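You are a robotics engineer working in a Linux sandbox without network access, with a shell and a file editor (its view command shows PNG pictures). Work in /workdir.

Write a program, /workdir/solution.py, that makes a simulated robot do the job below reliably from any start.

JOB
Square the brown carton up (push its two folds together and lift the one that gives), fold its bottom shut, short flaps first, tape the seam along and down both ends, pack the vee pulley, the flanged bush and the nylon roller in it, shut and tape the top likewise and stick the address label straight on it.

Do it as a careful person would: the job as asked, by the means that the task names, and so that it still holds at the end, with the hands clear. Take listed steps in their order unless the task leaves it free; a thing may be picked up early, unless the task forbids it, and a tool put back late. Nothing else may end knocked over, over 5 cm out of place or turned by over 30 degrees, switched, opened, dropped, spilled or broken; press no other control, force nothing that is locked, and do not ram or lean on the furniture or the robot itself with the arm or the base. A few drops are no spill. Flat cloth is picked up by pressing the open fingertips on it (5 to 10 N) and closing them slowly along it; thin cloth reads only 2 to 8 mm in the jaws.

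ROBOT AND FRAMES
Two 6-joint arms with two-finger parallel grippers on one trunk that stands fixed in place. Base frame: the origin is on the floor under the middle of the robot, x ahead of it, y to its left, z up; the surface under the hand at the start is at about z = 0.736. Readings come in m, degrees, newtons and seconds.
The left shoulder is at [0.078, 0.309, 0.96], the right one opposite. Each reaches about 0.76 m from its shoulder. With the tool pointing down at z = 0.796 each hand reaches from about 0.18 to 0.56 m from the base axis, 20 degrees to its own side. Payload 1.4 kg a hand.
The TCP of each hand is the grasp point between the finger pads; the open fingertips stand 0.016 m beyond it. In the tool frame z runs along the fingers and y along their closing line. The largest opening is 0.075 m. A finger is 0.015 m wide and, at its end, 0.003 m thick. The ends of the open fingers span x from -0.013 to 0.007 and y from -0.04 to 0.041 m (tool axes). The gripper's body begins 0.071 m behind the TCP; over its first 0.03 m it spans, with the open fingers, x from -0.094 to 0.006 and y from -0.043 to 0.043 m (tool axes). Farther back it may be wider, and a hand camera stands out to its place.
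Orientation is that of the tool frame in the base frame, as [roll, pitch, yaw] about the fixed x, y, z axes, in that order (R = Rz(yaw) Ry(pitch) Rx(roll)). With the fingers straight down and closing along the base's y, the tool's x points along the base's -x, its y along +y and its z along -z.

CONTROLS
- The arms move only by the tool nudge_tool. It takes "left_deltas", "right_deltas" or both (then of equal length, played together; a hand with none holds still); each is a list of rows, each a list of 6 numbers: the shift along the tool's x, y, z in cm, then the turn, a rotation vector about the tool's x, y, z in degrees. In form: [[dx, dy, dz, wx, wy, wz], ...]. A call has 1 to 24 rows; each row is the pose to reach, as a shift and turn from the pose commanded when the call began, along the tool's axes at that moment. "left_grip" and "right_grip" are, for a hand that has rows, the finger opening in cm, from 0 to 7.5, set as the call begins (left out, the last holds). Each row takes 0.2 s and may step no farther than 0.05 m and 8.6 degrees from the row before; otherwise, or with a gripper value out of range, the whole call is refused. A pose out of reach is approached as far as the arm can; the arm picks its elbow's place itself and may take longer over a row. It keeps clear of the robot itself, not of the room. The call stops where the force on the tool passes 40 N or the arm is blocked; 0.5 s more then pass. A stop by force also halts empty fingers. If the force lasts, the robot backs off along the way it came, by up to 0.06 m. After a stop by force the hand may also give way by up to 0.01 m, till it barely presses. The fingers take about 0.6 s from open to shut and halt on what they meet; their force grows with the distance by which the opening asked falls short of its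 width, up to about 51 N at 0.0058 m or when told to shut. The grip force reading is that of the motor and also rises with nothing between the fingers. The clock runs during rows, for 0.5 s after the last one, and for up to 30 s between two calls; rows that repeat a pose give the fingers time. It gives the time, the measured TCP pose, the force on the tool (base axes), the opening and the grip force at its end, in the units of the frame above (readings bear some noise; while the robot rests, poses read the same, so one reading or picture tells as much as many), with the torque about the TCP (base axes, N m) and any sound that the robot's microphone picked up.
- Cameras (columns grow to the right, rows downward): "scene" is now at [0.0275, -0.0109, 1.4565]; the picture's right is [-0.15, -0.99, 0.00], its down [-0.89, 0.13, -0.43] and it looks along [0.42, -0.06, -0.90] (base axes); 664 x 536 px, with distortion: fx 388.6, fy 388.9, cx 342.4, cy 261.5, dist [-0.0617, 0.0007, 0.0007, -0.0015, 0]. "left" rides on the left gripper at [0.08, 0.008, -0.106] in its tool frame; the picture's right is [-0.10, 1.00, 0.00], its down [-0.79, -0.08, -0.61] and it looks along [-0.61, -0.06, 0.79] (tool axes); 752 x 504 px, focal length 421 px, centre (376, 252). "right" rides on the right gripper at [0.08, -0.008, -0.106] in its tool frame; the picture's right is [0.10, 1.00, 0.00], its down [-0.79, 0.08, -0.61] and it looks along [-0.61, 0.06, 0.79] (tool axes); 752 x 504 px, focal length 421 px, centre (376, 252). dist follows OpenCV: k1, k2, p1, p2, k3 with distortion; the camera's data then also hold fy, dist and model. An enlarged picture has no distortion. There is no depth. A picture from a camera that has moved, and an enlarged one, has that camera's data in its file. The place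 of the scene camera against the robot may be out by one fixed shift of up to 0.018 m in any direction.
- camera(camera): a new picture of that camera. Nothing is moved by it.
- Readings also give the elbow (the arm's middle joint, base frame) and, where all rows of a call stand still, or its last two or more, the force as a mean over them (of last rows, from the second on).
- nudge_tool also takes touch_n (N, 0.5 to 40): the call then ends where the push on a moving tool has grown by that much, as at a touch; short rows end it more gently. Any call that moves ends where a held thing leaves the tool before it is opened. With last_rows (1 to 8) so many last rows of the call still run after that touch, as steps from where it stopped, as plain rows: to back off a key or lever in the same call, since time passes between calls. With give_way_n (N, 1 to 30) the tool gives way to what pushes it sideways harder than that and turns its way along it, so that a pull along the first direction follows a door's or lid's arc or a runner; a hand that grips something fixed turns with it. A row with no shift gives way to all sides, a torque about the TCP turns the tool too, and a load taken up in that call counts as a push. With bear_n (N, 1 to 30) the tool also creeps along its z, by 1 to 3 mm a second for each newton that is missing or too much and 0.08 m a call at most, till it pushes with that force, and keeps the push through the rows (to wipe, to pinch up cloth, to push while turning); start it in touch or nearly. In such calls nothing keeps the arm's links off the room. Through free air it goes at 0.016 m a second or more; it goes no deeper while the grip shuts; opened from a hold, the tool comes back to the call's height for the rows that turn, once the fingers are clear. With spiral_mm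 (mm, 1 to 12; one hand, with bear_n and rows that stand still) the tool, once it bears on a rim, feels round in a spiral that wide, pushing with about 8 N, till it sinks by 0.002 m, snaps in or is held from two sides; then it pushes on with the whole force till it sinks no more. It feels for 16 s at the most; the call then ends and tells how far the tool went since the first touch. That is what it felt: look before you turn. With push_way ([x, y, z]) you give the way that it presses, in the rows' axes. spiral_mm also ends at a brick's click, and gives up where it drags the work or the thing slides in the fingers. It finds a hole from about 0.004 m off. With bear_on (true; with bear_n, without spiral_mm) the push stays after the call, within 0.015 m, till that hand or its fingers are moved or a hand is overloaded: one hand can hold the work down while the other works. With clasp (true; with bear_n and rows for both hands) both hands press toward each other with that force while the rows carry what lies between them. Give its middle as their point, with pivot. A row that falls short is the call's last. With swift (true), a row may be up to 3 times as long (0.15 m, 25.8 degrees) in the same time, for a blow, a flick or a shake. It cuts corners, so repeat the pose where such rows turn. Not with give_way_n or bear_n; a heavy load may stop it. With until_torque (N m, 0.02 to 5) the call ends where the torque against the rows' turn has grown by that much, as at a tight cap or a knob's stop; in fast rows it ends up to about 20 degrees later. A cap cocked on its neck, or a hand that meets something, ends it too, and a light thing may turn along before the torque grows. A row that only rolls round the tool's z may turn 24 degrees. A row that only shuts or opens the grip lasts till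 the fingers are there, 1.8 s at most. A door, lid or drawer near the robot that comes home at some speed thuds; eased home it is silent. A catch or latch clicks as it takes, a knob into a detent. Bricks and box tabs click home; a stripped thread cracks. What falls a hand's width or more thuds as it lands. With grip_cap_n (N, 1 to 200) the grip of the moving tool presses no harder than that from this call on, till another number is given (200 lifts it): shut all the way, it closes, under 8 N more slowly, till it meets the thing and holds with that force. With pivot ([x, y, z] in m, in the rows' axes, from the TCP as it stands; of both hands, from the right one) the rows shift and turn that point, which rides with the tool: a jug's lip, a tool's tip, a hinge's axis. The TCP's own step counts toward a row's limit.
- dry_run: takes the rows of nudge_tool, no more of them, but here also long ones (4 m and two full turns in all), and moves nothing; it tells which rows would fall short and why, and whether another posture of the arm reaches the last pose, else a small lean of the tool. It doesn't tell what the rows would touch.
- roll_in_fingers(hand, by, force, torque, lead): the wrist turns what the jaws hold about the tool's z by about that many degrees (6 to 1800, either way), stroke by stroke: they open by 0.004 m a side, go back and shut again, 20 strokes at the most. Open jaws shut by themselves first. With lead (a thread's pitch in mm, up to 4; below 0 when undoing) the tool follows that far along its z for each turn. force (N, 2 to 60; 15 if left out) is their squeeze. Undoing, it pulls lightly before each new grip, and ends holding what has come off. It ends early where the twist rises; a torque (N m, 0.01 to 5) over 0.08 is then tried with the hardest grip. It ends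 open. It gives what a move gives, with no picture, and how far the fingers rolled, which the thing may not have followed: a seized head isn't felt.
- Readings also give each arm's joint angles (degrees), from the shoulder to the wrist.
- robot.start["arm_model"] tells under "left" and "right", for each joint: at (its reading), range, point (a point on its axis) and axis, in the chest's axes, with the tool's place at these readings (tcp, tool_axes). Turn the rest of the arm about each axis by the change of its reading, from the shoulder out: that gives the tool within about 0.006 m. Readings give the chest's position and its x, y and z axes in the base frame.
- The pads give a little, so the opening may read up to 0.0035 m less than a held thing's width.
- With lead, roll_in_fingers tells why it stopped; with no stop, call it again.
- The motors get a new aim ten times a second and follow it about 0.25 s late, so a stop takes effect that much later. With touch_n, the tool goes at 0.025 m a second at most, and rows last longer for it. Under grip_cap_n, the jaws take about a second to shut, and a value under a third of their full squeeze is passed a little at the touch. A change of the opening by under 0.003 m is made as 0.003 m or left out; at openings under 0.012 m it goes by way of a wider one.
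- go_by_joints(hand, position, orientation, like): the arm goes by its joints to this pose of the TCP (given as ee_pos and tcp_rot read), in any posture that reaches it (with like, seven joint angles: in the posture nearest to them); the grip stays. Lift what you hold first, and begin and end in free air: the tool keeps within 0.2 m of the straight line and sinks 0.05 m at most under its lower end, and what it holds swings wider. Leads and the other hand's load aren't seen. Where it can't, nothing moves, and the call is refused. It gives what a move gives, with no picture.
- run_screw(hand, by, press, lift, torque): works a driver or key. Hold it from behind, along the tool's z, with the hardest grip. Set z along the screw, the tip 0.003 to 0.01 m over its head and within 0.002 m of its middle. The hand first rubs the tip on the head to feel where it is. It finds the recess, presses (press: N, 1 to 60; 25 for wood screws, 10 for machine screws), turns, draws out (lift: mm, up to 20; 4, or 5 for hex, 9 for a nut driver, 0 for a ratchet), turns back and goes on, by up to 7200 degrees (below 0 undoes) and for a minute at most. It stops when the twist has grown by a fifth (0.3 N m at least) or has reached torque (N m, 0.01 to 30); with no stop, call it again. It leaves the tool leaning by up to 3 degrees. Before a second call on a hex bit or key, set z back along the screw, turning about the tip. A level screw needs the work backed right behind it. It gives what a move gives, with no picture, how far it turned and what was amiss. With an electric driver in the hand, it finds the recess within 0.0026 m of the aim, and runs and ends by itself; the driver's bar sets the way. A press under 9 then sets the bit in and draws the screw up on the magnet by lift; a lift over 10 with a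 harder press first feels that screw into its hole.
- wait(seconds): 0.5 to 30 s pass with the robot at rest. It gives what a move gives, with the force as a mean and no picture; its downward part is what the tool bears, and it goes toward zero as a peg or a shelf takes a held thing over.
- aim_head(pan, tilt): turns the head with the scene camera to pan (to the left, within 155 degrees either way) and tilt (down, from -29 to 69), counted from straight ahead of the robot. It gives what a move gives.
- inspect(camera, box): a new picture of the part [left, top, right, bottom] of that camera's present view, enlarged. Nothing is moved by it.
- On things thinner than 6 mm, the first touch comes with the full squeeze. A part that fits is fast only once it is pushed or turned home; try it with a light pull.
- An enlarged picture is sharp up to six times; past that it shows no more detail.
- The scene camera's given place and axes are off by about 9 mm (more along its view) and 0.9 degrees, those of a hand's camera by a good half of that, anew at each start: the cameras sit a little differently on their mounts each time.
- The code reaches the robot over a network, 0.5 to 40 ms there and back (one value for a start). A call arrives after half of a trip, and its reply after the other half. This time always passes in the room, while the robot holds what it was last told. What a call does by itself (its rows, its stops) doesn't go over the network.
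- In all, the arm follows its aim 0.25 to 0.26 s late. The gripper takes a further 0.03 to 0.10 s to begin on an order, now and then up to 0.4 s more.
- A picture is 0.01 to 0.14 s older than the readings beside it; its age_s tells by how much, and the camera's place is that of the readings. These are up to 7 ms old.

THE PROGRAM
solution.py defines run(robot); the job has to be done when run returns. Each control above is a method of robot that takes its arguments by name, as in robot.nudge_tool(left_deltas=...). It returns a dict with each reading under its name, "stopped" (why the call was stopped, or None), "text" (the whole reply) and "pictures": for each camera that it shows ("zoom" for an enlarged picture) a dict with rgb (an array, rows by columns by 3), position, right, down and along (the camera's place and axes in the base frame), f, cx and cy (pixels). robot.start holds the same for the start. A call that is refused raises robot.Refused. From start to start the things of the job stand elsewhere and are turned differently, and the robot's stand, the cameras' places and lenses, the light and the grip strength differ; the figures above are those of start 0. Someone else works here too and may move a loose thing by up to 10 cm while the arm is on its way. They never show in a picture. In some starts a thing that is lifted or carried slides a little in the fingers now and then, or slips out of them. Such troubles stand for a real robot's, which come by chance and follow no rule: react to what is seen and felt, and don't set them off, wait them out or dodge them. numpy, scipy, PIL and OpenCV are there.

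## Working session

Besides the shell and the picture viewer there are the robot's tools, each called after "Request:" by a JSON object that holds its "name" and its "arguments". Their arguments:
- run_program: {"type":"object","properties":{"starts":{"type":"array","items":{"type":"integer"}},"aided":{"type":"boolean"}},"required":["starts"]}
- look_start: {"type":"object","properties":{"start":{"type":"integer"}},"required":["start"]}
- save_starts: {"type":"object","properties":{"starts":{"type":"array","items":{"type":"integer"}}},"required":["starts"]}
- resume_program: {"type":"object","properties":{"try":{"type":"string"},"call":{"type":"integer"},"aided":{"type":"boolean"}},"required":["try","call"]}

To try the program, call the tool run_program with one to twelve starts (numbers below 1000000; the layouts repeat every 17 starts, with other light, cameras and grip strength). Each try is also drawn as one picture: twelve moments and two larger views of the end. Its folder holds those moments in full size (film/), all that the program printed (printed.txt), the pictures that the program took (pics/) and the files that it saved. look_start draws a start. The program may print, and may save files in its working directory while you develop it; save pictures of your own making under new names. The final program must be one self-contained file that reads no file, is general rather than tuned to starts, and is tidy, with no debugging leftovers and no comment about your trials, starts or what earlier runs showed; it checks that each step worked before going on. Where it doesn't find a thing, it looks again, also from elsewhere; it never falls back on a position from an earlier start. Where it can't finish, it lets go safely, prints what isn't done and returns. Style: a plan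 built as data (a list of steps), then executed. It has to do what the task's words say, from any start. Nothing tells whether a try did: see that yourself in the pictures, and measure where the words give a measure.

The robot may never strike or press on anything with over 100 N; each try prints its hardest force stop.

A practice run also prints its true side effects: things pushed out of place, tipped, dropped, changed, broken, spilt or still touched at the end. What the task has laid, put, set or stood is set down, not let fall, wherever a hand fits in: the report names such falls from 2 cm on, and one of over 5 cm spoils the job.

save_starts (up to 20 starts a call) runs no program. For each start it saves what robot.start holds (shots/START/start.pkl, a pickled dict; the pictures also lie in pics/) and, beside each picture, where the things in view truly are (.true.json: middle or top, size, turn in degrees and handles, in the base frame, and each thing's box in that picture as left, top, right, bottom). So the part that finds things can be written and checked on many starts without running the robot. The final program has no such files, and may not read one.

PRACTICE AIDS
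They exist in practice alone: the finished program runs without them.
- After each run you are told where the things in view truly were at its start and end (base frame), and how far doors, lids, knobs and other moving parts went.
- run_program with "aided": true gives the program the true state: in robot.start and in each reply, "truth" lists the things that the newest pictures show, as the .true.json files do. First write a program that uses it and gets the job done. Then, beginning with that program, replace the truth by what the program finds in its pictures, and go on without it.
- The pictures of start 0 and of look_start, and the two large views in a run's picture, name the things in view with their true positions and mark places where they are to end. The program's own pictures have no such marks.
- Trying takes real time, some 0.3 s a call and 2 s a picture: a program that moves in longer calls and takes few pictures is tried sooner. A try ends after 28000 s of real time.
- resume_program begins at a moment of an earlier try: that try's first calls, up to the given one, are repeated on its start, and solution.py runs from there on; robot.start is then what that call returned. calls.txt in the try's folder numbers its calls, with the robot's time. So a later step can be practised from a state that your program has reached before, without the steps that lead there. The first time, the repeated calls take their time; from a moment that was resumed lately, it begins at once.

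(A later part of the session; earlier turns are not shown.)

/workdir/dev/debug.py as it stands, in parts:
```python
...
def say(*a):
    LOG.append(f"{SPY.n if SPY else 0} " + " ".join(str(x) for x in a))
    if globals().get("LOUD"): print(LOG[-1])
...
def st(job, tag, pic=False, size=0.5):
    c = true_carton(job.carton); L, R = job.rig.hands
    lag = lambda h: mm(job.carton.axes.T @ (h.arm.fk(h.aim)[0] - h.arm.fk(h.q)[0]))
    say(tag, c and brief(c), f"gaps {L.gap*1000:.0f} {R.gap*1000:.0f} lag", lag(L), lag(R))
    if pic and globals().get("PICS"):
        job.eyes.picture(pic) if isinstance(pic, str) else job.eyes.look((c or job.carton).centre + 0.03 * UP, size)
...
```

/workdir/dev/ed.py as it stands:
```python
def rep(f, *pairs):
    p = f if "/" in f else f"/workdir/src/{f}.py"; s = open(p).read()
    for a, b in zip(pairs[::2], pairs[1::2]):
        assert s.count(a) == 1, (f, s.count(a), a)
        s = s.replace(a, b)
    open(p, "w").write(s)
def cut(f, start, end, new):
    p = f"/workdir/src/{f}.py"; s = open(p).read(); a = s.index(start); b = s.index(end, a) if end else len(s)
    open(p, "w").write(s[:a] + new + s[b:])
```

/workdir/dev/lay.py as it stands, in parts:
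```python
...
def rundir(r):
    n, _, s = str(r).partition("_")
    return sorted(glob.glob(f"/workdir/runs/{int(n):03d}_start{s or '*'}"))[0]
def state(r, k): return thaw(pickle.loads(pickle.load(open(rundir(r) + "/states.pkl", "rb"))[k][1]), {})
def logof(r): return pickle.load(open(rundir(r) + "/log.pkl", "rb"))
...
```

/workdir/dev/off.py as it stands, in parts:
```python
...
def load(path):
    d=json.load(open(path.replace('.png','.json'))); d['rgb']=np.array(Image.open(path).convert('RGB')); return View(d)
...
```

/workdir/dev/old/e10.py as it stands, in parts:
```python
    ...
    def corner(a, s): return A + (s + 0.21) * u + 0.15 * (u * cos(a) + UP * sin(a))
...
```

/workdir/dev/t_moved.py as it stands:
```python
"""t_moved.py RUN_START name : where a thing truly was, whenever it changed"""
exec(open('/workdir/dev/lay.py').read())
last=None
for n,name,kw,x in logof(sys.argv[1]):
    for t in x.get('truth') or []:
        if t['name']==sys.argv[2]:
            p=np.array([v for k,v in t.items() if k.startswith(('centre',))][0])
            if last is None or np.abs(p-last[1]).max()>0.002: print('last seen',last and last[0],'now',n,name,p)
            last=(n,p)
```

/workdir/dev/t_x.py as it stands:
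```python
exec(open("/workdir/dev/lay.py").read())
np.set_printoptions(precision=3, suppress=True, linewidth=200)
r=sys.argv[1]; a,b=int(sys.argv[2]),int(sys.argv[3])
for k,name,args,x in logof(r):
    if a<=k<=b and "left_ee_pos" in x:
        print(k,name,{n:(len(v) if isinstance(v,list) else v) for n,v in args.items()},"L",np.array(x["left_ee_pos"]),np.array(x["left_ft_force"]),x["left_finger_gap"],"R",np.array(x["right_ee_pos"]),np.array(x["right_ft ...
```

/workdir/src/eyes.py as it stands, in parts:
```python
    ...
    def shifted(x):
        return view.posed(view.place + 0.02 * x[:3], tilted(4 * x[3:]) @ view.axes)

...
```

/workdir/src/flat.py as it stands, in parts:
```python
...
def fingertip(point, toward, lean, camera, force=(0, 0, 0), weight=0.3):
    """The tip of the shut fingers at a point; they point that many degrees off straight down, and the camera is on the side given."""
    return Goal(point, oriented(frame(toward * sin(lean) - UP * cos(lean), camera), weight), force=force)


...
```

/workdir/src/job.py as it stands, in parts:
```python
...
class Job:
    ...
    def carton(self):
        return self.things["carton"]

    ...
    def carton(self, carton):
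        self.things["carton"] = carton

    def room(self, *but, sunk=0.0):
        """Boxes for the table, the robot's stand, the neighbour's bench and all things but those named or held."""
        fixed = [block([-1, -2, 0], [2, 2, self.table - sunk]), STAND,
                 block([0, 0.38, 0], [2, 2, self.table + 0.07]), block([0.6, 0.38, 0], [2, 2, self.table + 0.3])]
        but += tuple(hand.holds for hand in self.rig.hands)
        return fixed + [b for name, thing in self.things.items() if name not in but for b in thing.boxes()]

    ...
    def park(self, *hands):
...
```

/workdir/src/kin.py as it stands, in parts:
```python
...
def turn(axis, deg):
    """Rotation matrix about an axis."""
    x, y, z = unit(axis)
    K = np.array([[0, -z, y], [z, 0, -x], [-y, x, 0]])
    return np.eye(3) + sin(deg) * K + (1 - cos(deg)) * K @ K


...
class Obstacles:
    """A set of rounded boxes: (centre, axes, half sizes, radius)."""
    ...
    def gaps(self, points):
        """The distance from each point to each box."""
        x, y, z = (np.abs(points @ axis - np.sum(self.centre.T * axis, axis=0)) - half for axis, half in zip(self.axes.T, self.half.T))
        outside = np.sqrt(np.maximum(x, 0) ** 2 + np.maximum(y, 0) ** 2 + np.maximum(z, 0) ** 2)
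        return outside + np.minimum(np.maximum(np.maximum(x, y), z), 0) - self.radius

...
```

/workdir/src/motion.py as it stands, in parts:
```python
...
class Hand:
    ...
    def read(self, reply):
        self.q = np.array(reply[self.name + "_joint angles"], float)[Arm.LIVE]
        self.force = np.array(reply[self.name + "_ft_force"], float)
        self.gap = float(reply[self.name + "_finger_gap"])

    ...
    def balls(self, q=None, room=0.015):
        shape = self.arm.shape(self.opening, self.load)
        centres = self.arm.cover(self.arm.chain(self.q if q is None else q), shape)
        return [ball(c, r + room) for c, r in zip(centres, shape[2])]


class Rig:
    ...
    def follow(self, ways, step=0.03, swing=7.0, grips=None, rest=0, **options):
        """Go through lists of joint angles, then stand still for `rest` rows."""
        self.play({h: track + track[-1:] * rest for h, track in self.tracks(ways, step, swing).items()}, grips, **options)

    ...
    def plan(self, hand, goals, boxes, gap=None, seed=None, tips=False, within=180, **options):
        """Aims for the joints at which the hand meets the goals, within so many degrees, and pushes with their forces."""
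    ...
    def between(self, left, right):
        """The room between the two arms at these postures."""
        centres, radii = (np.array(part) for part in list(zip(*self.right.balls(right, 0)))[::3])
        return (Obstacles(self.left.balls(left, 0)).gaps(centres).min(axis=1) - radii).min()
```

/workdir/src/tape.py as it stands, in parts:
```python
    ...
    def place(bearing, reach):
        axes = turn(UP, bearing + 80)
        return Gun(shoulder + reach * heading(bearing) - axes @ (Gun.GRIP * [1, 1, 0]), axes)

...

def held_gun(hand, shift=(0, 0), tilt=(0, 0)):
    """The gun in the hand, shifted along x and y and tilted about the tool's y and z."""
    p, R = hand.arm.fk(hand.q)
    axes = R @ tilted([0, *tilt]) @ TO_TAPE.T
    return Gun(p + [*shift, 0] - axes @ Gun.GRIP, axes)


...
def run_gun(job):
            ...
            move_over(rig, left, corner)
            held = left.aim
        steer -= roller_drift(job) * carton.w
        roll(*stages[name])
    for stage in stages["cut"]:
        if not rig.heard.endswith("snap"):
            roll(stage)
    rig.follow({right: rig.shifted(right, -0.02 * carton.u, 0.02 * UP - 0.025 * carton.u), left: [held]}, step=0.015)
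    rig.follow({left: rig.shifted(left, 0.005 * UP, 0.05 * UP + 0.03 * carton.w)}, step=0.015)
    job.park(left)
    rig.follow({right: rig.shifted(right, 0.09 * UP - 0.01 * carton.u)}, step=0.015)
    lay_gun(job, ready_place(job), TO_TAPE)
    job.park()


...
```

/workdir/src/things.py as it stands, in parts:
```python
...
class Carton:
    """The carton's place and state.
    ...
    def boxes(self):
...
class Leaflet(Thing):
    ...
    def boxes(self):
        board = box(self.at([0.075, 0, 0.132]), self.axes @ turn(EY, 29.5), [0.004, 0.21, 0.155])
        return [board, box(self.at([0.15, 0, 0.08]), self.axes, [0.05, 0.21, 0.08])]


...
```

Request:
{"name": "resume_program", "arguments": {"try": "086_start23", "call": 645, "aided": true}}

```text
start 23: the program crashed; ended at 1331 s after 5 calls; force stops 0; side effects: pk gun is still touched; picture: runs/094_start23/film.png
truly, at the start (base frame, m): brown carton middle [0.444, -0.187, 0.735], turned -96.0 degrees; vee pulley middle [0.332, 0.139, 0.748], turned -128.0 degrees; brown carton inside top [0.403, -0.182, 0.812], turned -96.0 degrees; flanged bush middle [0.434, 0.184, 0.749], turned 146.0 degrees; nylon roller middle [0.451, 0.069, 0.75], turned -34.0 degrees; address label middle [0.555, 0.074, 0.809], turned -75.0 degrees; brown carton left bottom flap middle [0.366, -0.148, 0.742], turned to 0.0 degrees (shut 90.0, open 0.0); brown carton front bottom flap middle [0.359, -0.178, 0.735], turned to 0.0 degrees (shut 90.0, open 0.0); top nut middle [0.378, 0.557, 0.741], turned 94.0 degrees; die spring middle [0.485, 0.524, 0.759], turned -86.0 degrees; brown carton left wall middle [0.448, -0.157, 0.742], turned to 2.0 degrees (shut 90.0, open 0.0); brown carton back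 bottom flap middle [0.343, -0.327, 0.745], turned to 0.0 degrees (shut 90.0, open 0.0); brown carton back wall middle [0.429, -0.336, 0.745], turned to 178.0 degrees (shut 90.0, open 0.0); brown carton left top flap middle [0.53, -0.165, 0.742], turned to 0.0 degrees (shut 90.0, open 0.0); backing plate middle [0.468, 0.643, 0.744], turned -89.0 degrees; brown carton front top flap middle [0.53, -0.196, 0.735], turned to 0.0 degrees (shut 90.0, open 0.0)
truly, at the end (base frame, m): nylon roller middle [0.391, -0.049, 0.757], turned -85.0 degrees; address label middle [0.555, 0.074, 0.809], turned -75.0 degrees; red tape gun middle [0.287, 0.055, 0.934], turned -43.0 degrees; brown carton back top flap middle [0.45, -0.049, 0.833], turned to 88.6 degrees (shut 90.0, open 0.0); brown carton right top flap middle [0.376, -0.032, 0.828], turned to 89.9 degrees (shut 90.0, open 0.0); brown carton back wall middle [0.476, -0.021, 0.784], turned to 92.1 degrees (shut 90.0, open 0.0); brown carton right wall middle [0.347, -0.007, 0.784], turned to 87.9 degrees (shut 90.0, open 0.0); brown carton front top flap middle [0.401, -0.11, 0.832], turned to 90.2 degrees (shut 90.0, open 0.0); brown carton right bottom flap middle [0.376, -0.032, 0.739], turned to 89.7 degrees (shut 90.0, open 0.0); label feeder middle [0.587, 0.083, 0.771], turned -75.0 degrees; leaflet middle [0.832, -0.122, 0.866], turned -76.0 degrees
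truly, parts that move: brown carton left bottom flap turns from 90 (shut) to 0 (open) degrees: 0 at the start, 0 to 0 on the way, 0 at the end; brown carton front bottom flap turns from 90 (shut) to 0 (open) degrees: 0 at the start, 0 to 0 on the way, 0 at the end; brown carton left wall turns from 90 (shut) to 0 (open) degrees: 2 at the start, 2 to 2 on the way, 2 at the end; brown carton back bottom flap turns from 90 (shut) to 0 (open) degrees: 0 at the start, 0 to 0 on the way, 0 at the end; brown carton back wall turns from 90 (shut) to 0 (open) degrees: 178 at the start, 92.1 to 178 on the way, 92.1 at the end; brown carton left top flap turns from 90 (shut) to 0 (open) degrees: 0 at the start, 0 to 89.9 on the way, 89.9 at the end; brown carton front top flap turns from 90 (shut) to 0 (open) degrees: 0 at the start, 0 to 90.3 on the way, 90.2 at the end; brown carton back top flap turns from 90 (shut) to 0 (open) degrees: 88.6 at the start, 88.6 to 88.6 on the way, 88.6 at the end
[[0.376, -0.138, 0.784]] [0.4316, 0.0218, 0.8467] [-4.0, -0.6, 0.0] None
[[0.376, -0.138, 0.784]] [0.4309, 0.0192, 0.8482] [5.8, -2.1, 2.3] None
[[0.376, -0.138, 0.784]] [0.4325, 0.0311, 0.8652] [-1.6, 0.4, -2.1] None
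```

```bash
cd /workdir && python - <<'EOF'
exec(open("dev/ed.py").read())
rep("tape", '''def held_gun(''', '''def lift_off(job):
    """Take the left hand off the corner. Its fingers come more upright first, so that they do not take the carton along."""
    rig, (left, right), carton = job.rig, job.rig.hands, job.carton
    goals = [fingertip(left.place() + shift, -carton.w, 28, -carton.u) for shift in (0.003 * UP, 0.05 * UP + 0.03 * carton.w)]
    way = rig.plan(left, goals, job.room("carton") + right.balls(room=0.005), seed=left.q)
    rig.follow({left: [*rig.shifted(left, 0.002 * UP), *way]}, step=0.015, swing=4)
    say("lift off", np.round([left.arm.fk(q)[1][2] for q in way], 2).tolist()); st(job, "lifted")  #D
    job.park(left)


def held_gun(''', '''    rig.follow({left: rig.shifted(left, 0.005 * UP, 0.05 * UP + 0.03 * carton.w)}, step=0.015)
    job.park(left)
''', '''    lift_off(job)
''')
EOF
python dev/build.py; cat dev/dryall.sh dev/dry_extra.py; awk '/== 22/,0' runs/086_start24/say.txt | cut -c1-200; python dev/t_moved.py 86_24 "address label" | tail;  python dev/t_moved.py 86_24 "brown carton" | tail -2
```

```text
#!/bin/bash
# dryall.sh STEP: kinematic dry run of all layouts
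cd /workdir; A=($(cat dev/all.txt))
(python3 dev/dry.py $(for a in ${A[@]:0:9}; do echo $a:$1; done) > /tmp/d1.txt 2>&1) & python3 dev/dry.py $(for a in ${A[@]:9}; do echo $a:$1; done) > /tmp/d2.txt 2>&1; wait
cat /tmp/d1.txt /tmp/d2.txt | python3 -c "
import sys,re
for l in sys.stdin:
    out=[];step=''
    for p in l.strip().split(' | '):
        if p.startswith('#'): step=p; continue
        if re.match('$2' or 'zzz',p): continue
        p=re.sub(r' nz=.*','',p)
        if out and out[-1].endswith(p): continue
        out.append((step+' '+p).strip()); step=''
    print(' | '.join(out))"
_pn = plan_note
def plan_note(hand, planner, Q, miss, depth):
    job = JOBS[-1]; fr = [f.function for f in __import__("inspect").stack(0)]
    if miss > 0.008 or depth > 0.003: say("X", fr[2]); return
    if "label_way" in fr or "facing" in fr: return
    g = (Obstacles([job.things["label"].sheet(0)]).gaps(hand.arm.sweep(Q, planner.shape))[..., 0] - planner.shape[2]).min()
    off = planner.faults(Q)[2].max()
    if g < 0.016: say(f"{hand.name[0]} {fr[2]} label {mm(g)} off {off:.0f}")
_b = begin
def begin(robot):
    out = _b(robot)
    if ARG[1] == 2: choose_places(out[1])
    return out
def _see(self, *g, **k):
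    if self.carton.flaps[BACK] == -5: self.carton = self.carton.folded({BACK: -12})
    return self.carton
Job.see_carton = _see
619 == 22 put the tape gun back t=1209
621 see gun a=0.86 s=0.92 [ 0.454 -0.526  0.734] 43 err [18  7] -0.4
623 see gun a=0.88 s=0.92 [ 0.455 -0.527  0.734] 43 err [19  6] -0.1
627 gun taken gap 22.0 roller [ 288 -528 -145] true [ 263 -315 -209] F [-1. -0. -3.] [ 0.433 -0.081  0.786] az=-43 nz=0 th=92 [90 90 90 90]
629 gun laid gap 21.8 roller [ 225 -470 -143] true [ 460 -269 -173] F [-3. -1. 15.] [ 0.434 -0.081  0.786] az=-43 nz=0 th=92 [90 90 90 90]
635 see gun a=0.91 s=0.93 [ 0.501 -0.56   0.734] 7 err [21  4] -0.8
635 == 23 stick the label on t=1229
637 see carton a=0.95 s=0.98 [ 0.442 -0.076  0.784] az=-42 nz=0 th=90 [90 90 90 90]
639 see label a=0.96 s=1.00 [0.601 0.109 0.734] -1 err [6 7] 1.1
639 label shift [0 0 0]
639 aside -15
647 label held 0.38347739361702127
648 laid [ 0.458 -0.102  0.786] az=-54 nz=0 th=92 [90 90 90 90] gaps 0 74 lag [-5  0 -9] [-1 -2  1]
658 == 24 make sure that the label is straight t=1289
662 see carton a=0.95 s=0.98 [ 0.467 -0.096  0.784] az=-54 nz=0 th=90 [90 90 90 90]
664 LABEL [-38  29  50] 12.0 0
664 seen [1.   0.99] [ 0.037 12.537]
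664 at failure None gaps 13 0 lag [1 0 2] [-2  0  2]
665 FAILED the label does not lie straight on the carton <- check_label
669 see carton a=0.94 s=0.98 [ 0.466 -0.096  0.784] az=-54 nz=0 th=90 [90 90 90 90]
671 LABEL [-38  29  50] 12.0 0
671 seen [1.   0.99] [ 0.037 12.613]
671 at failure None gaps 13 0 lag [-1  0  0] [0 0 1]
672 FAILED the label does not lie straight on the carton <- check_label
676 see carton a=0.94 s=0.98 [ 0.466 -0.096  0.784] az=-54 nz=0 th=90 [90 90 90 90]
678 LABEL [-38  29  50] 12.0 0
678 seen [1.   0.99] [ 0.037 12.613]
678 at failure None gaps 13 0 lag [0 0 0] [ 0 -1  0]
679 FAILED the label does not lie straight on the carton <- check_label
683 see carton a=0.94 s=0.98 [ 0.466 -0.096  0.784] az=-53 nz=0 th=90 [90 90 90 90]
685 LABEL [-38  29  50] 12.0 0
685 seen [1.   0.99] [ 0.037 12.41 ]
685 at failure None gaps 13 0 lag [0 0 0] [0 0 0]
686 FAILED the label does not lie straight on the carton <- check_label
last seen None now 1 camera [0.595 0.102 0.811]
last seen 642 now 643 nudge_tool [0.595 0.102 0.816]
last seen 643 now 644 nudge_tool [0.541 0.103 0.899]
last seen 644 now 645 nudge_tool [ 0.451 -0.045  0.911]
last seen 647 now 648 nudge_tool [ 0.459 -0.06   0.847]
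last seen 650 now 651 nudge_tool [ 0.458 -0.056  0.841]
last seen 651 now 652 nudge_tool [ 0.458 -0.056  0.836]
last seen 547 now 548 nudge_tool [ 0.383 -0.138  0.786]
last seen 641 now 642 nudge_tool [ 0.396 -0.148  0.786]
```

```bash
cd /workdir && sed -n '/^class Arm/,/def __init__/p' src/kin.py | cut -c1-200; grep -n "def shape" -A14 src/kin.py; python dev/t_x.py 86_24 626 644 | cut -c1-190; python dev/t_moved.py 86_24 "red tape gun" | tail -4;  python dev/t_moved.py 86_24 "leaflet" | tail -4; python - <<'EOF'
exec(open("/workdir/dev/lay.py").read())
job=state("86_24",23); L=job.rig.left
log={k:x for k,_,a,x in logof("86_24")}
for k in (640,641,642,643):
    L.read(log[k]); B=L.balls(room=0); g=np.array([Obstacles(job.carton.boxes()).gaps(np.array([b[0]])).min()-b[3] for b in B]); print(k,mm(g.min()),g.argmin(),len(B),L.place())
EOF
```

```text
class Arm:
    """Kinematics and shape of one arm, from the model that the robot gives."""

    LIVE = [0, 1, 3, 4, 5, 6]
    STRETCHED = 20
    UPRIGHT = np.array([0.0, 0, 90, 90, 90, 0])
    LEVERS = np.array([1.0, 1, 0.9, 0.5, 0.5, 0.3])
    FRICTION = np.array([0.2, 0.6, 0.4, 0.5, 0.45, 0.4])
    STIFFNESS = np.array([80.0, 80, 80, 10, 10, 10])

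    def __init__(self, model, chest):
202:    def shape(self, gap, load=(), tips=True):
203-        """Balls that cover the arm and its load: the link of each, its place on the link, its radius."""
204-        finger = [(0.0, 0.002, 0.010, 0.005), (-0.004, 0.003, -0.006, 0.008)] if tips else []
205-        finger += [(-0.022, 0.002, -0.016, 0.009), (-0.004, 0.008, -0.028, 0.012), (-0.04, 0.006, -0.034, 0.012),
206-                   (-0.006, 0.023, -0.052, 0.013), (-0.04, 0.023, -0.052, 0.013), (-0.078, 0.006, -0.056, 0.013)]
207-        tool = [(x, s * (gap / 2 + y), z, r) for x, y, z, r in finger for s in (1, -1)]
208-        tool += [(x, y, -0.072, 0.016) for x in (-0.009, -0.044, -0.079) for y in (-0.03, 0, 0.03)]
209-        tool += [(-0.044, 0, z, 0.033) for z in (-0.105, -0.135, -0.166)]
210-        tool += [(0.088, 0, -0.114, 0.019), (0.055, 0, -0.117, 0.01), (0.02, 0, -0.12, 0.01)] + list(load)
211-        balls = [(5, self.tcp + self.tool @ b[:3], b[3]) for b in tool]
212-        shoulder, elbow, wrist = self.point[1:4]
213-        balls += [(3, wrist + [x, 0, -0.074], 0.036) for x in (0.035, 0.07)] + [(3, wrist, 0.046)]
214-        balls += [(2, wrist - [x, 0, 0], r) for x, r in ((0.05, 0.036), (0.1, 0.036), (0.15, 0.042), (0.2, 0.055), (0.245, 0.07))]
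215-        balls += [(1, shoulder + (elbow - shoulder) * t, r) for t, r in ((0.5, 0.05), (0.75, 0.055), (1.0, 0.065))]
216-        link, place, radius = (np.array(part) for part in zip(*balls))
626 nudge_tool {'grip_cap_n': 200, 'right_deltas': 1, 'right_grip': 0} L [0.334 0.428 1.05 ] [1.9 0.5 0.7] 0.0 R [ 0.421 -0.568  0.759] [-1.5  0.   0.6] None
627 nudge_tool {'right_deltas': 3} L [0.334 0.428 1.05 ] [1.1 0.9 0.9] 0.0 R [ 0.427 -0.564  0.787] [-0.8  0.7 -2.7] None
628 nudge_tool {'right_deltas': 6} L [0.334 0.428 1.05 ] [0.2 1.  1.3] 0.0 R [ 0.447 -0.579  0.784] [-0.6 -1.2 -0.3] None
629 nudge_tool {'right_deltas': 5} L [0.334 0.428 1.05 ] [2.2 0.4 2. ] 0.0 R [ 0.447 -0.58   0.782] [-2.9  0.8 15.1] None
630 nudge_tool {'right_deltas': 1, 'right_grip': 7.5} L [0.334 0.428 1.05 ] [1.7 0.1 0.9] 0.0 R [ 0.441 -0.575  0.759] [-0.4  0.   1.1] None
631 nudge_tool {'right_deltas': 5} L [0.334 0.428 1.05 ] [1.4 0.2 1.3] 0.0 R [ 0.44  -0.574  0.83 ] [-2.3  2.2 -1.8] None
632 nudge_tool {'right_deltas': 9} L [0.334 0.428 1.05 ] [0.9 0.6 1. ] 0.0 R [ 0.256 -0.531  1.049] [ 2.1 -0.9  1.1] None
633 wait {'seconds': 0.5} L [0.334 0.428 1.05 ] [ 1.8 -0.9  1.6] 0.0 R [ 0.256 -0.531  1.049] [ 0.6 -1.2  0.9] None
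634 wait {'seconds': 0.5} L [0.334 0.428 1.05 ] [1.4 0.6 0.5] 0.0 R [ 0.256 -0.531  1.049] [ 0.9 -1.8  1.4] None
636 wait {'seconds': 0.5} L [0.334 0.428 1.05 ] [ 1.7 -0.8  1.1] 0.0 R [ 0.256 -0.531  1.049] [ 0.4 -0.9  0.9] None
638 wait {'seconds': 0.5} L [0.334 0.428 1.05 ] [1.5 0.6 1. ] 0.0 R [ 0.256 -0.531  1.049] [ 0.3 -1.6  0.5] None
640 nudge_tool {'left_deltas': 23} L [0.496 0.105 0.816] [-0.3 -0.5  0.7] 0.0 R [ 0.256 -0.531  1.049] [ 0.8 -0.6  0.5] None
641 nudge_tool {'left_deltas': 1, 'left_grip': 3.0} L [0.495 0.104 0.815] [1.4 0.  0.8] 0.0301 R [ 0.256 -0.531  1.049] [ 0.9 -0.8  0.4] None
642 nudge_tool {'left_deltas': 6} L [0.547 0.104 0.809] [-2.4  3.4  3.7] 0.0299 R [ 0.256 -0.531  1.048] [ 1.4 -0.1  0.6] None
643 nudge_tool {'grip_cap_n': 200, 'left_deltas': 1, 'left_grip': 0} L [0.547 0.103 0.812] [-1.1  1.4  1. ] 0.0002 R [ 0.256 -0.531  1.048] [ 0.6 -1.8  1.5] None
644 nudge_tool {'left_deltas': 20} L [0.497 0.105 0.912] [ 1.2 -1.1 -1.4] 0.0002 R [ 0.256 -0.531  1.048] [ 1.4 -1.2  1.1] None
last seen 604 now 605 nudge_tool [ 0.437 -0.532  0.785]
last seen 605 now 606 nudge_tool [ 0.435 -0.532  0.766]
last seen 626 now 627 nudge_tool [ 0.438 -0.531  0.765]
last seen 627 now 628 nudge_tool [ 0.479 -0.564  0.766]
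last seen None now 55 nudge_tool [ 0.819 -0.275  0.869]
640 6 15 42 [0.513 0.107 0.818]
641 5 15 42 [0.512 0.105 0.818]
642 13 22 42 [0.565 0.109 0.811]
643 13 22 42 [0.566 0.109 0.815]
```

```bash
cd /workdir && grep -n "^def box\|^def ball\|^def block" -A3 src/kin.py | cut -c1-180; cat dev/t_label.py; cat dev/all.txt; awk '/== 8/,/== 10/' runs/086_start26/say.txt | cut -c1-170 | head -24; awk '/== 8/,/== 9/' runs/086_start25/say.txt | cut -c1-170
```

```text
104:def box(centre, axes, half, radius=0.0):
105-    return centre, axes, half, radius
106-
107-
108:def ball(centre, radius):
109-    return centre, np.eye(3), np.zeros(3), radius
110-
111-
112:def block(low, high):
113-    return box(np.add(low, high) / 2, np.eye(3), np.subtract(high, low) / 2)
114-
115-
"""t_label.py RUN_START ... : least room between arms and the label sheet per step, along the commanded rows"""
exec(open('/workdir/dev/lay.py').read())
DRY=True
for r in [a for a in sys.argv[1:] if a!='v']:
    S=pickle.load(open(rundir(r)+'/states.pkl','rb')); job=state(r,max(k for k in S if k<23)); rig=job.rig; out={}
    O=Obstacles([job.things['label'].sheet(0)]); last=None; moved=[]
    for n,name,kw,x in logof(r):
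        k=max([0]+[i for i in S if S[i][0]<n])
        if k>22: break
        for t in x.get('truth') or []:
            if t['name']=='address label':
                if last is not None and np.abs(np.array(t['centre'])-last[1]).max()>0.0015: moved.append((last[0],n,mm(np.array(t['centre'])-last[1]).tolist()))
                last=(n,np.array(t['centre']))
        if name!='nudge_tool': continue
        for h in rig.hands:
            h.read(x); sh=h.arm.shape(h.gap); c=h.arm.cover(h.arm.chain(h.q),sh); g=O.gaps(c)[:,0]-sh[2]; i=g.argmin()
            if 'v' in sys.argv and g[i]<0.02: print(r,k,n,h.name,mm(g[i]),sh[0][i],mm((c[i]-h.arm.fk(h.q)[0])@h.arm.fk(h.q)[1]),mm((c[i]-O.centre[0])@O.axes[0]))
            if k not in out or g[i]<out[k][1]: out[k]=(n,g[i])
    print(r,' '.join(f"#{k}@{n}:{mm(a)}" for k,(n,a) in out.items() if a<0.02),moved)
84_0 84_1 84_2 84_3 84_4 84_5 84_6 82_7 82_8 68_9 68_10 83_11 79_12 82_13 84_14 83_15 83_16
218 == 8 fold the bottom's short flaps t=376
220 see carton a=0.97 s=0.97 [ 0.468 -0.042  0.87 ] az=-39 nz=0 th=93 [0 0 1 0] err [-7  0  0] 0.1 th -1 fl [ 0 -1  0  2]
226 pushed [ 0.469 -0.036  0.871] az=-39 nz=0 th=92 [  0   0   1 153] gaps 75 2 lag [-23  -1  -7] [ 2 -2 -1]
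227 ! nudge_tool stopped=stopped in row 17 (left hand): the held thing left the tool; the commanded pose is now the {}
230 clamped [ 0.47  -0.038  0.871] az=-38 nz=0 th=92 [  0   0   1 157] gaps 22 2 lag [ 1 -1 -4] [0 0 0]
235 pushed [ 0.474 -0.037  0.871] az=-39 nz=0 th=86 [  0  68  -3 160] gaps 23 75 lag [-5 -2 -2] [  1 -14 -56]
236 clamped [ 0.474 -0.037  0.871] az=-39 nz=0 th=86 [  0  68  -3 160] gaps 23 23 lag [-5 -2 -2] [-23 -17 -56]
244 see carton a=0.98 s=0.98 [ 0.453 -0.029  0.87 ] az=-40 nz=0 th=86 [ 0 85 -4 85] err [-10   0  -1] 0.2 th -2 fl [  0  47  -2 -12]
244 == 9 fold the bottom's first long flap t=444
246 see carton a=0.98 s=0.99 [ 0.453 -0.029  0.87 ] az=-40 nz=0 th=86 [ 0 85 -3 85] err [-10   0  -1] 0.2 th -2 fl [  0  47  -2 -12]
249 pinched [ 0.46  -0.032  0.871] az=-40 nz=0 th=88 [ 0 38 -2 97] gaps 2 55 lag [1 0 1] [ 0  2 -2]
249 plan right in hold_shorts: miss 0 depth -84 off 28
252 holding [ 0.461 -0.033  0.871] az=-40 nz=0 th=88 [  0  38  -2 105] gaps 2 75 lag [1 0 1] [ 4  0 -2]
253 32 [ 0.481 -0.018  0.87 ] az=-43 nz=2 th=87 [  6  38  -2 106] gaps 8 75 lag [-27  -8 -54] [  1 -15  -3]
255 80 [ 0.393 -0.114  0.828] az=-39 nz=90 th=88 [-14  38   0  96] gaps 3 75 lag [-18 -11 -41] [ 3 -3 -3]
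264 see carton a=0.55 s=0.94 [ 0.338 -0.131  0.87 ] az=-33 nz=0 th=94 [118  85 -74  85] err [-45 -26  45] -1.7 th 2 fl [112  86 -73 104]
268 see carton a=0.60 s=0.73 [ 0.325 -0.074  0.87 ] az=-118 nz=0 th=101 [97 85 14 85] err [-58  30  45] -66.9 th 13 fl [105  47  13 -10]
274 see carton a=0.68 s=0.40 [ 0.398 -0.061  0.87 ] az=-31 nz=0 th=110 [ 24  85 -21  85] err [15 43 45] -0.2 th 22 fl [ 32  47 -22 -10]
280 see carton a=0.74 s=0.74 [ 0.362 -0.106  0.87 ] az=-31 nz=0 th=89 [ 13  85 -31  85] err [-21  -2  45] -0.0 th 1 fl [ 21  47 -32 -10]
283 at failure [ 0.384 -0.105  0.825] az=-31 nz=90 th=92 [  6  -1  -1 -19] gaps 30 75 lag [-1 -1  1] [ 0  2 -2]
284 FAILED the long flap does not stay bent <- crease_long
288 see carton a=0.80 s=0.94 [ 0.343 -0.125  0.87 ] az=-31 nz=0 th=89 [ -5  85 -80  85] err [-41 -21  45] 0.0 th -3 fl [-11  86 -79 104]
288 at failure [ 0.384 -0.105  0.825] az=-31 nz=90 th=92 [  6  -1  -1 -19] gaps 30 75 lag [0 0 1] [0 0 0]
289 FAILED no free way for the arm <- crease_long carton_ready clasp approach travel
219 == 8 fold the bottom's short flaps t=392
221 see carton a=0.96 s=0.94 [ 0.426 -0.089  0.86 ] az=-44 nz=0 th=91 [0 0 2 0] err [4 2 5] 0.6 th -2 fl [0 0 2 1]
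227 pushed [ 0.417 -0.087  0.855] az=-44 nz=0 th=92 [  0  -1   0 150] gaps 75 3 lag [-26   0  -7] [ 5  0 -1]
228 ! nudge_tool stopped=stopped in row 17 (left hand): the held thing left the tool; the commanded pose is now the {}
231 clamped [ 0.419 -0.089  0.855] az=-43 nz=0 th=91 [  0   0   0 156] gaps 22 3 lag [-1 -1 -5] [0 0 0]
235 pushed [ 0.421 -0.092  0.855] az=-44 nz=0 th=91 [  0 144  -4 157] gaps 23 75 lag [-5 -1 -3] [10 -4 -9]
236 clamped [ 0.421 -0.092  0.855] az=-43 nz=0 th=90 [  0 153  -4 157] gaps 23 28 lag [-5 -1 -3] [-5 -2 -3]
244 see carton a=0.92 s=0.97 [ 0.425 -0.091  0.86 ] az=-38 nz=0 th=91 [ 0 85 -2 85] err [4 1 5] 1.0 th -0 fl [  0 -11   2 -10]
244 == 9 fold the bottom's first long flap t=455
```

```bash
cd /workdir && cat > dev/t_tuck.py <<'EOF'
exec(open("/workdir/dev/lay.py").read())
import re
for f in sorted(glob.glob(sys.argv[1]+"/say.txt")):
    r="_".join(re.findall(r"\d+",f)); lines=open(f).read().splitlines()
    try: S=pickle.load(open(rundir(r) + "/states.pkl", "rb"))
    except Exception: continue
    log={k:(a,x) for k,_,a,x in logof(r)}
    job=state(r,max(S)); L,Rh=job.rig.hands
    for i,l in enumerate(lines):
        if re.search(r"pushed.*gaps 2\d 75",l):
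            k=int(l.split()[0])
            see=[x for x in lines[:i] if "see carton" in x][-1]
            m=re.search(r"\[ ?([-\d.]+) +([-\d.]+) +([-\d.]+) *\] az=(-?\d+)",see); c=Carton([float(m.group(j)) for j in (1,2,3)],turn(UP,float(m.group(4))))
            for h in (L,Rh): h.read(log[k][1]); h.opening=h.gap
            p,R=Rh.arm.fk(Rh.q); B=Rh.balls(room=0); C=np.array([b[0] for b in B]); rad=np.array([b[3] for b in B])
            g=Obstacles([c.boxes()[1],c.boxes()[7]]).gaps(C)-rad[:,None]
            print(r,k,mm((Rh.place()-c.rim)@c.axes),(R[:,2]@c.axes).round(2),"flaps",mm(g.min(0)),g.argmin(0),"arms",mm(job.rig.between(L.q,Rh.q)), re.search(r"th=.*?\]",l).group(0), l[l.rfind("["):])
EOF
python dev/t_tuck.py "runs/08[4-6]*"
```

```text
084_0 250 [117 -28 -37] [ 0.02  0.35 -0.94] flaps [ 8 40] [30 14] arms 93 th=91 [  0 140  -2 157] [11 -2 -6]
084_1 272 [120 -27 -33] [ 0.03  0.36 -0.93] flaps [10 40] [30 14] arms 90 th=90 [  0 143  -2 158] [ 10  -5 -13]
084_14 242 [121 -27 -37] [ 0.03  0.36 -0.93] flaps [10 40] [30 14] arms 94 th=90 [  0 149  -2 157] [ 9 -4 -9]
084_2 236 [116 -29 -37] [ 0.03  0.35 -0.93] flaps [ 8 40] [30 14] arms 91 th=88 [  0 148  -4 158] [12 -3 -9]
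084_3 214 [119 -28 -37] [ 0.02  0.35 -0.94] flaps [10 41] [30 14] arms 94 th=88 [  0 150  -5 158] [11 -2 -8]
084_4 272 [119 -26 -37] [ 0.02  0.36 -0.93] flaps [ 9 40] [30 14] arms 93 th=90 [  0 146  -2 159] [11 -3 -9]
084_5 243 [119 -25 -38] [ 0.03  0.36 -0.93] flaps [ 7 38] [30 14] arms 92 th=90 [  0 145  -2 157] [11 -4 -8]
084_6 249 [117 -28 -38] [ 0.01  0.35 -0.94] flaps [ 9 41] [30 14] arms 93 th=89 [  0 149  -3 158] [12 -2 -7]
085_17 255 [118 -28 -37] [ 0.02  0.35 -0.94] flaps [ 9 40] [30 14] arms 93 th=91 [  0 140  -5 157] [10 -3 -6]
085_20 216 [120 -29 -36] [ 0.02  0.36 -0.93] flaps [ 9 42] [18 14] arms 95 th=88 [  0 153  -2 157] [10 -2 -9]
085_21 291 [119 -26 -38] [ 0.02  0.36 -0.93] flaps [ 8 39] [30 14] arms 94 th=93 [  0 141   1 156] [10 -4 -7]
085_23 232 [118 -29 -39] [ 0.02  0.35 -0.94] flaps [ 8 40] [30 14] arms 93 th=90 [  0 149  -3 158] [11 -2 -6]
086_18 278 [119 -29 -38] [ 0.03  0.36 -0.93] flaps [ 9 41] [18 14] arms 94 th=88 [  0 149  -2 159] [11 -3 -8]
086_19 240 [123 -20 -28] [ 0.04  0.39 -0.92] flaps [11 36] [30 14] arms 89 th=88 [  0 140  -2 157] [  7 -11 -18]
086_23 277 [118 -27 -39] [ 0.01  0.35 -0.93] flaps [ 8 40] [30 14] arms 93 th=89 [  0 149  -6 158] [12 -2 -6]
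086_24 233 [117 -27 -37] [ 0.03  0.36 -0.93] flaps [ 7 40] [30 14] arms 92 th=90 [  0 144  -2 156] [12 -5 -9]
086_25 235 [120 -28 -37] [ 0.03  0.36 -0.93] flaps [10 40] [30 14] arms 94 th=91 [  0 144  -4 157] [10 -4 -9]
086_26 235 [131 -16   8] [ 0.07  0.45 -0.89] flaps [16 45] [18 14] arms 73 th=86 [  0  68  -3 160] [  1 -14 -56]
086_32 235 [117 -31 -39] [ 0.03  0.35 -0.94] flaps [ 8 42] [30 14] arms 91 th=92 [  0 142  -5 158] [11  0 -4]
```

```bash
cd /workdir && python - <<'EOF'
s=open("dev/t_tuck.py").read()
s=s.replace('r"pushed.*gaps 2\\d 75"','r"pushed"').replace("p,R=Rh.arm.fk(Rh.q); B=Rh.balls(room=0)","H=Rh if Rh.gap>0.07 else L; p,R=H.arm.fk(H.q); B=H.balls(room=0)").replace("print(r,k,mm((Rh.place()","print(H.name,r,k,mm((H.place()")
open("dev/t_tuck.py","w").write(s)
EOF
python dev/t_tuck.py "runs/086*" | sort | grep -v " -[0-9][0-9]*\] \[" | cut -c1-150
```

```text
right 086_26 235 [131 -16   8] [ 0.07  0.45 -0.89] flaps [16 45] [18 14] arms 73 th=86 [  0  68  -3 160] [  1 -14 -56]
```

```bash
cd /workdir && python dev/t_tuck.py "runs/086_start[12][3589]" | sort | cut -c1-150
```

```text
left 086_18 270 [-130   40  -49] [ 0.03 -0.09 -1.  ] flaps [26 20] [24 30] arms 87 th=92 [  0   0   1 154] [ 3 -1  2]
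left 086_18 437 [-120   37   -4] [ 0.22 -0.09 -0.97] flaps [26 27] [14 10] arms 123 th=91 [   1    0    0 -105] [2 0 1]
left 086_18 522 [-116   38  -44] [ 0.08 -0.1  -0.99] flaps [25 16] [24 30] arms 83 th=91 [  1  -1   0 135] [ 5 -1  1]
left 086_19 232 [-129   41  -50] [ 0.02 -0.09 -1.  ] flaps [28 18] [24 30] arms 83 th=92 [  0  -1   1 148] [ 7 -1 -2]
left 086_19 397 [-120   41   -2] [ 0.22 -0.1  -0.97] flaps [30 24] [14 10] arms 122 th=92 [  1  -1   1 -99] [ 4 -2  0]
left 086_19 501 [-113   38  -43] [ 0.08 -0.1  -0.99] flaps [25 14] [24 30] arms 82 th=92 [  1  -1   1 135] [ 3 -2 -2]
left 086_23 269 [-128   37  -50] [ 0.03 -0.09 -1.  ] flaps [24 19] [24 30] arms 84 th=92 [  0  -1  -4 150] [ 5 -1  0]
left 086_23 441 [-120   40   -3] [ 0.21 -0.1  -0.97] flaps [30 24] [14 10] arms 122 th=92 [   1    0    0 -101] [ 1 -1 -1]
left 086_23 526 [-116   40  -42] [ 0.08 -0.09 -0.99] flaps [26 17] [24 30] arms 83 th=92 [  1  -1   0 135] [ 4 -2 -1]
left 086_25 227 [-126   39  -50] [ 0.03 -0.1  -0.99] flaps [26 17] [24 30] arms 84 th=92 [  0  -1   0 150] [ 5  0 -1]
left 086_25 397 [-121   36   -5] [ 0.22 -0.1  -0.97] flaps [26 27] [14 18] arms 124 th=92 [   1    0    0 -101] [ 2 -2 -1]
left 086_25 515 [-112   37  -43] [ 0.09 -0.1  -0.99] flaps [23 14] [24 30] arms 83 th=92 [  1   0   0 135] [ 2 -1 -1]
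right 086_18 278 [119 -29 -38] [ 0.03  0.36 -0.93] flaps [ 9 41] [18 14] arms 94 th=88 [  0 149  -2 159] [11 -3 -8]
right 086_18 528 [111 -28 -34] [ 0.01  0.34 -0.94] flaps [ 8 39] [30 14] arms 84 th=91 [  1 140   0 135] [ 18  -4 -12]
right 086_19 240 [123 -20 -28] [ 0.04  0.39 -0.92] flaps [11 36] [30 14] arms 89 th=88 [  0 140  -2 157] [  7 -11 -18]
right 086_19 507 [111 -29 -37] [ 0.01  0.35 -0.94] flaps [ 7 40] [30 14] arms 84 th=92 [  1 140   1 135] [18 -3 -8]
right 086_23 277 [118 -27 -39] [ 0.01  0.35 -0.93] flaps [ 8 40] [30 14] arms 93 th=89 [  0 149  -6 158] [12 -2 -6]
right 086_23 532 [111 -29 -35] [ 0.01  0.34 -0.94] flaps [ 7 40] [30 14] arms 84 th=92 [  1 140   0 135] [17 -3 -9]
right 086_25 235 [120 -28 -37] [ 0.03  0.36 -0.93] flaps [10 40] [30 14] arms 94 th=91 [  0 144  -4 157] [10 -4 -9]
right 086_25 521 [111 -28 -39] [ 0.02  0.35 -0.94] flaps [ 5 39] [30 14] arms 81 th=92 [  1 140   0 135] [17 -5 -5]
```

```bash
cd /workdir && grep "see carton\|FAILED\|pinched\|==" runs/086_start32/say.txt | cut -c1-150 | sed -n 4,40p; cat dev/t_see.py dev/t_brown.py
```

```text
95 == 2 make room for the carton t=135
134 == 3 push the carton's folds together and lift one t=186
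136 see carton a=0.98 s=0.99 [ 0.516 -0.237  0.753] az=-58 nz=90 th=2 [0 0 0 0] err [-19  -5   3] -1.1 th 0 fl [0 0 0 0]
138 see carton a=0.98 s=0.99 [ 0.516 -0.237  0.753] az=-58 nz=90 th=2 [0 0 0 0] err [-19  -5   3] -1.2 th 0 fl [0 0 0 0]
145 see carton a=0.98 s=0.99 [ 0.431 -0.236  0.753] az=-72 nz=90 th=2 [0 0 0 0] err [-19  -3   3] -0.9 th 0 fl [0 0 0 0]
151 see carton a=0.99 s=0.99 [ 0.421 -0.233  0.753] az=-75 nz=90 th=2 [0 0 0 0] err [-19  -2   3] -0.9 th 0 fl [0 0 0 0]
168 see carton a=0.99 s=0.99 [ 0.429 -0.233  0.774] az=-76 nz=90 th=19 [0 0 0 0] err [-20  -2   4] -1.1 th 1 fl [0 0 0 0]
168 == 4 bend the carton open t=258
177 see carton a=1.00 s=0.99 [ 0.421 -0.186  0.82 ] az=-75 nz=90 th=69 [0 0 0 0] err [-19  -1   4] -1.1 th 2 fl [0 0 0 0]
177 == 5 stand it bottom up t=294
181 pinched [ 0.427 -0.168  0.82 ] az=-77 nz=77 th=44 [  0   0 -20   0] gaps 0 3 lag [1 0 0] [ 1 -6  4]
190 see carton a=0.94 s=0.89 [ 0.39  -0.163  0.87 ] az=-54 nz=0 th=63 [0 0 6 0] err [-15  -2   3] -0.5 th -1 fl [ 0  0 11  0]
190 == 6 set it square t=322
192 see carton a=0.93 s=0.89 [ 0.389 -0.163  0.87 ] az=-54 nz=0 th=63 [0 0 6 0] err [-15  -2   3] -0.7 th -1 fl [ 0  0 10  0]
197 pinched [ 0.404 -0.163  0.867] az=-54 nz=0 th=63 [ 0  1 -5 -4] gaps 3 3 lag [4 1 1] [-1  0  2]
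206 see carton a=0.94 s=0.90 [ 0.383 -0.123  0.87 ] az=-48 nz=0 th=91 [0 0 5 0] err [-15  -1   3] 0.0 th -2 fl [ 0  0 10  1]
206 == 7 lay the tape gun ready t=375
222 == 8 fold the bottom's short flaps t=396
224 see carton a=0.93 s=0.90 [ 0.382 -0.123  0.87 ] az=-47 nz=0 th=90 [0 0 5 0] err [-16  -1   3] 0.7 th -2 fl [0 0 9 1]
247 see carton a=0.89 s=0.88 [ 0.379 -0.123  0.87 ] az=-43 nz=0 th=89 [ 0 85  4 85] err [-18  -1   3] 1.1 th -2 fl [ -1 -10   9 -10]
247 == 9 fold the bottom's first long flap t=462
249 see carton a=0.84 s=0.88 [ 0.379 -0.123  0.87 ] az=-43 nz=0 th=89 [ 0 85  2 85] err [-19  -1   3] 1.2 th -2 fl [ -1 -10   7 -10]
257 see carton a=0.87 s=0.87 [ 0.39  -0.119  0.87 ] az=-58 nz=0 th=85 [ 0 85  6 85] err [-19  -1   3] 2.1 th -3 fl [ -1 -10  11 -10]
261 pinched [ 0.401 -0.123  0.868] az=-61 nz=0 th=88 [-1 95 -5 95] gaps 3 0 lag [ 1 -1  2] [0 0 3]
275 see carton a=0.91 s=0.91 [ 0.381 -0.124  0.87 ] az=-63 nz=0 th=87 [42 85 14 85] err [-19  -1   3] 0.5 th -2 fl [ -1 -10  22 -10]
275 == 10 fold the bottom's second long flap t=536
277 see carton a=0.91 s=0.91 [ 0.381 -0.124  0.87 ] az=-63 nz=0 th=88 [43 85 15 85] err [-19   0   3] 0.6 th -2 fl [  0 -10  22 -10]
285 see carton a=0.94 s=0.92 [ 0.394 -0.12   0.87 ] az=-44 nz=0 th=86 [41 85 10 85] err [-18  -1   3] 0.9 th -2 fl [ -2 -10  18 -10]
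289 pinched [ 0.415 -0.113  0.867] az=-48 nz=0 th=87 [43 95 -8 95] gaps 0 0 lag [ 1  1 -1] [0 0 2]
290 FAILED the fingers missed the flap <- crease_long check_pinch
299 see carton a=0.93 s=0.92 [ 0.396 -0.115  0.87 ] az=-47 nz=0 th=86 [41 85 12 85] err [-19  -1   3] 0.9 th -2 fl [ -2 -10  19 -10]
303 pinched [ 0.418 -0.109  0.867] az=-50 nz=0 th=87 [43 95 -8 95] gaps 0 0 lag [2 1 5] [ 0 -1  0]
304 FAILED the fingers missed the flap <- crease_long check_pinch
313 see carton a=0.92 s=0.92 [ 0.4  -0.11  0.87] az=-49 nz=0 th=86 [42 85 11 85] err [-19  -2   3] 1.1 th -2 fl [ -1 -10  19 -10]
321 see carton a=0.91 s=0.92 [ 0.393 -0.12   0.87 ] az=-46 nz=0 th=86 [42 85 10 85] err [-18  -1   2] 1.1 th -2 fl [ -1 -10  18 -10]
325 pinched [ 0.415 -0.114  0.867] az=-49 nz=0 th=87 [43 95 -8 95] gaps 0 0 lag [3 1 5] [ 0 -2  2]
326 FAILED the fingers missed the flap <- crease_long check_pinch
"""t_see.py GLOB : replay the first see_carton of each step; agreement and error about the run's median"""
exec(open('/workdir/dev/lay.py').read())
import re
Job.parked=lambda *a:False
for d in sorted(f for g in sys.argv[1:] for f in glob.glob(f'/workdir/runs/{g}')):
    r=d.split('/')[-1].replace('start','')
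    L=open(d+'/say.txt').read().split('\n'); S=pickle.load(open(d+'/states.pkl','rb')); A=[];E=[];t=time.time()
    for k in (6,8,9,10,11,14,15,18,19,20,21,23):
        if k not in S: continue
        n=min(int(l.split()[0]) for l in L if 'see carton' in l and int(l.split()[0])>S[k][0])
        job=replay(state(r,k),r,n); LOUD=False; LOG.clear()
        try: job.see_carton(job.carton.moved([0.012,-0.01,4]))
        except Failed: pass
        l=[l for l in LOG if 'see carton' in l][0]; A.append([float(x) for x in re.search(r'a=(\S+) s=(\S+)',l).groups()])
        l0=[x for x in L if x.startswith(f'{n} see carton')][0]
        def pose(l):
            c=re.search(r'\[([^\]]*)\] az=(\S+) nz=\S+ th=(\d+)',l); return np.array([1000*float(v) for v in c[1].split()[:2]]+[float(c[2]),float(c[3])])
        m=re.search(r'err \[([^\]]*)\] (\S+) th (\S+)',l0)
        if m: e=np.array([float(x) for x in m[1].split()[:2]]+[float(m[2]),float(m[3])]); E.append(np.r_[e+pose(l)-pose(l0),e])
    if not A: continue
    A,E=np.array(A),np.array(E); D=np.abs(E-np.median(E,axis=0)) if len(E) else np.zeros((1,1))
    print(r,'a,s min',A.min(0),'med',np.median(A,0).round(2),'dev max',D.max(0).round(1),f'{(time.time()-t)/len(A):.1f}s')
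exec(open('/workdir/dev/lay.py').read())
import re
ims=[]
for d in sorted(glob.glob('/workdir/runs/08[2345]_start*')):
    r=d.split('/')[-1].replace('start','')
    L=open(d+'/say.txt').read().split('\n'); S=pickle.load(open(d+'/states.pkl','rb'))
    if 6 not in S: continue
    k=8 if 8 in S else 6
    n=min(int(l.split()[0]) for l in L if 'see carton' in l and int(l.split()[0])>S[k][0])
    job=replay(state(r,k),r,n); LOUD=False; C=job.carton
    view,col,_=job.eyes.sight(C.rim,0.4)
    wall=grown(view.outline([corners(*C.boxes()[i]) for i in (0,1,2)]),-8); whole=view.outline(C.hulls())
    ring=grown(whole,30)&~grown(whole,8)&(view.outline([np.c_[job.edge,np.full(len(job.edge),job.table)]])>0)&~grown(view.outline(job.things['leaflet'].hulls()+[corners(*job.things['label'].feeder())]),8)
    ring&=col.light<np.percentile(col.light[ring],30)
    f=lambda m,ps:' '.join(f"{nm} {np.round(100*np.percentile(a[m],ps)).astype(int)}" for nm,a in (('L',col.light),('r',col.redness),('y',col.warmth-col.redness)))
    print(r,'wood',np.exp(job.eyes.wood[None][0]).round(),'wall',f(wall,[5,50]),'| shade',f(ring,[50,95]))
```

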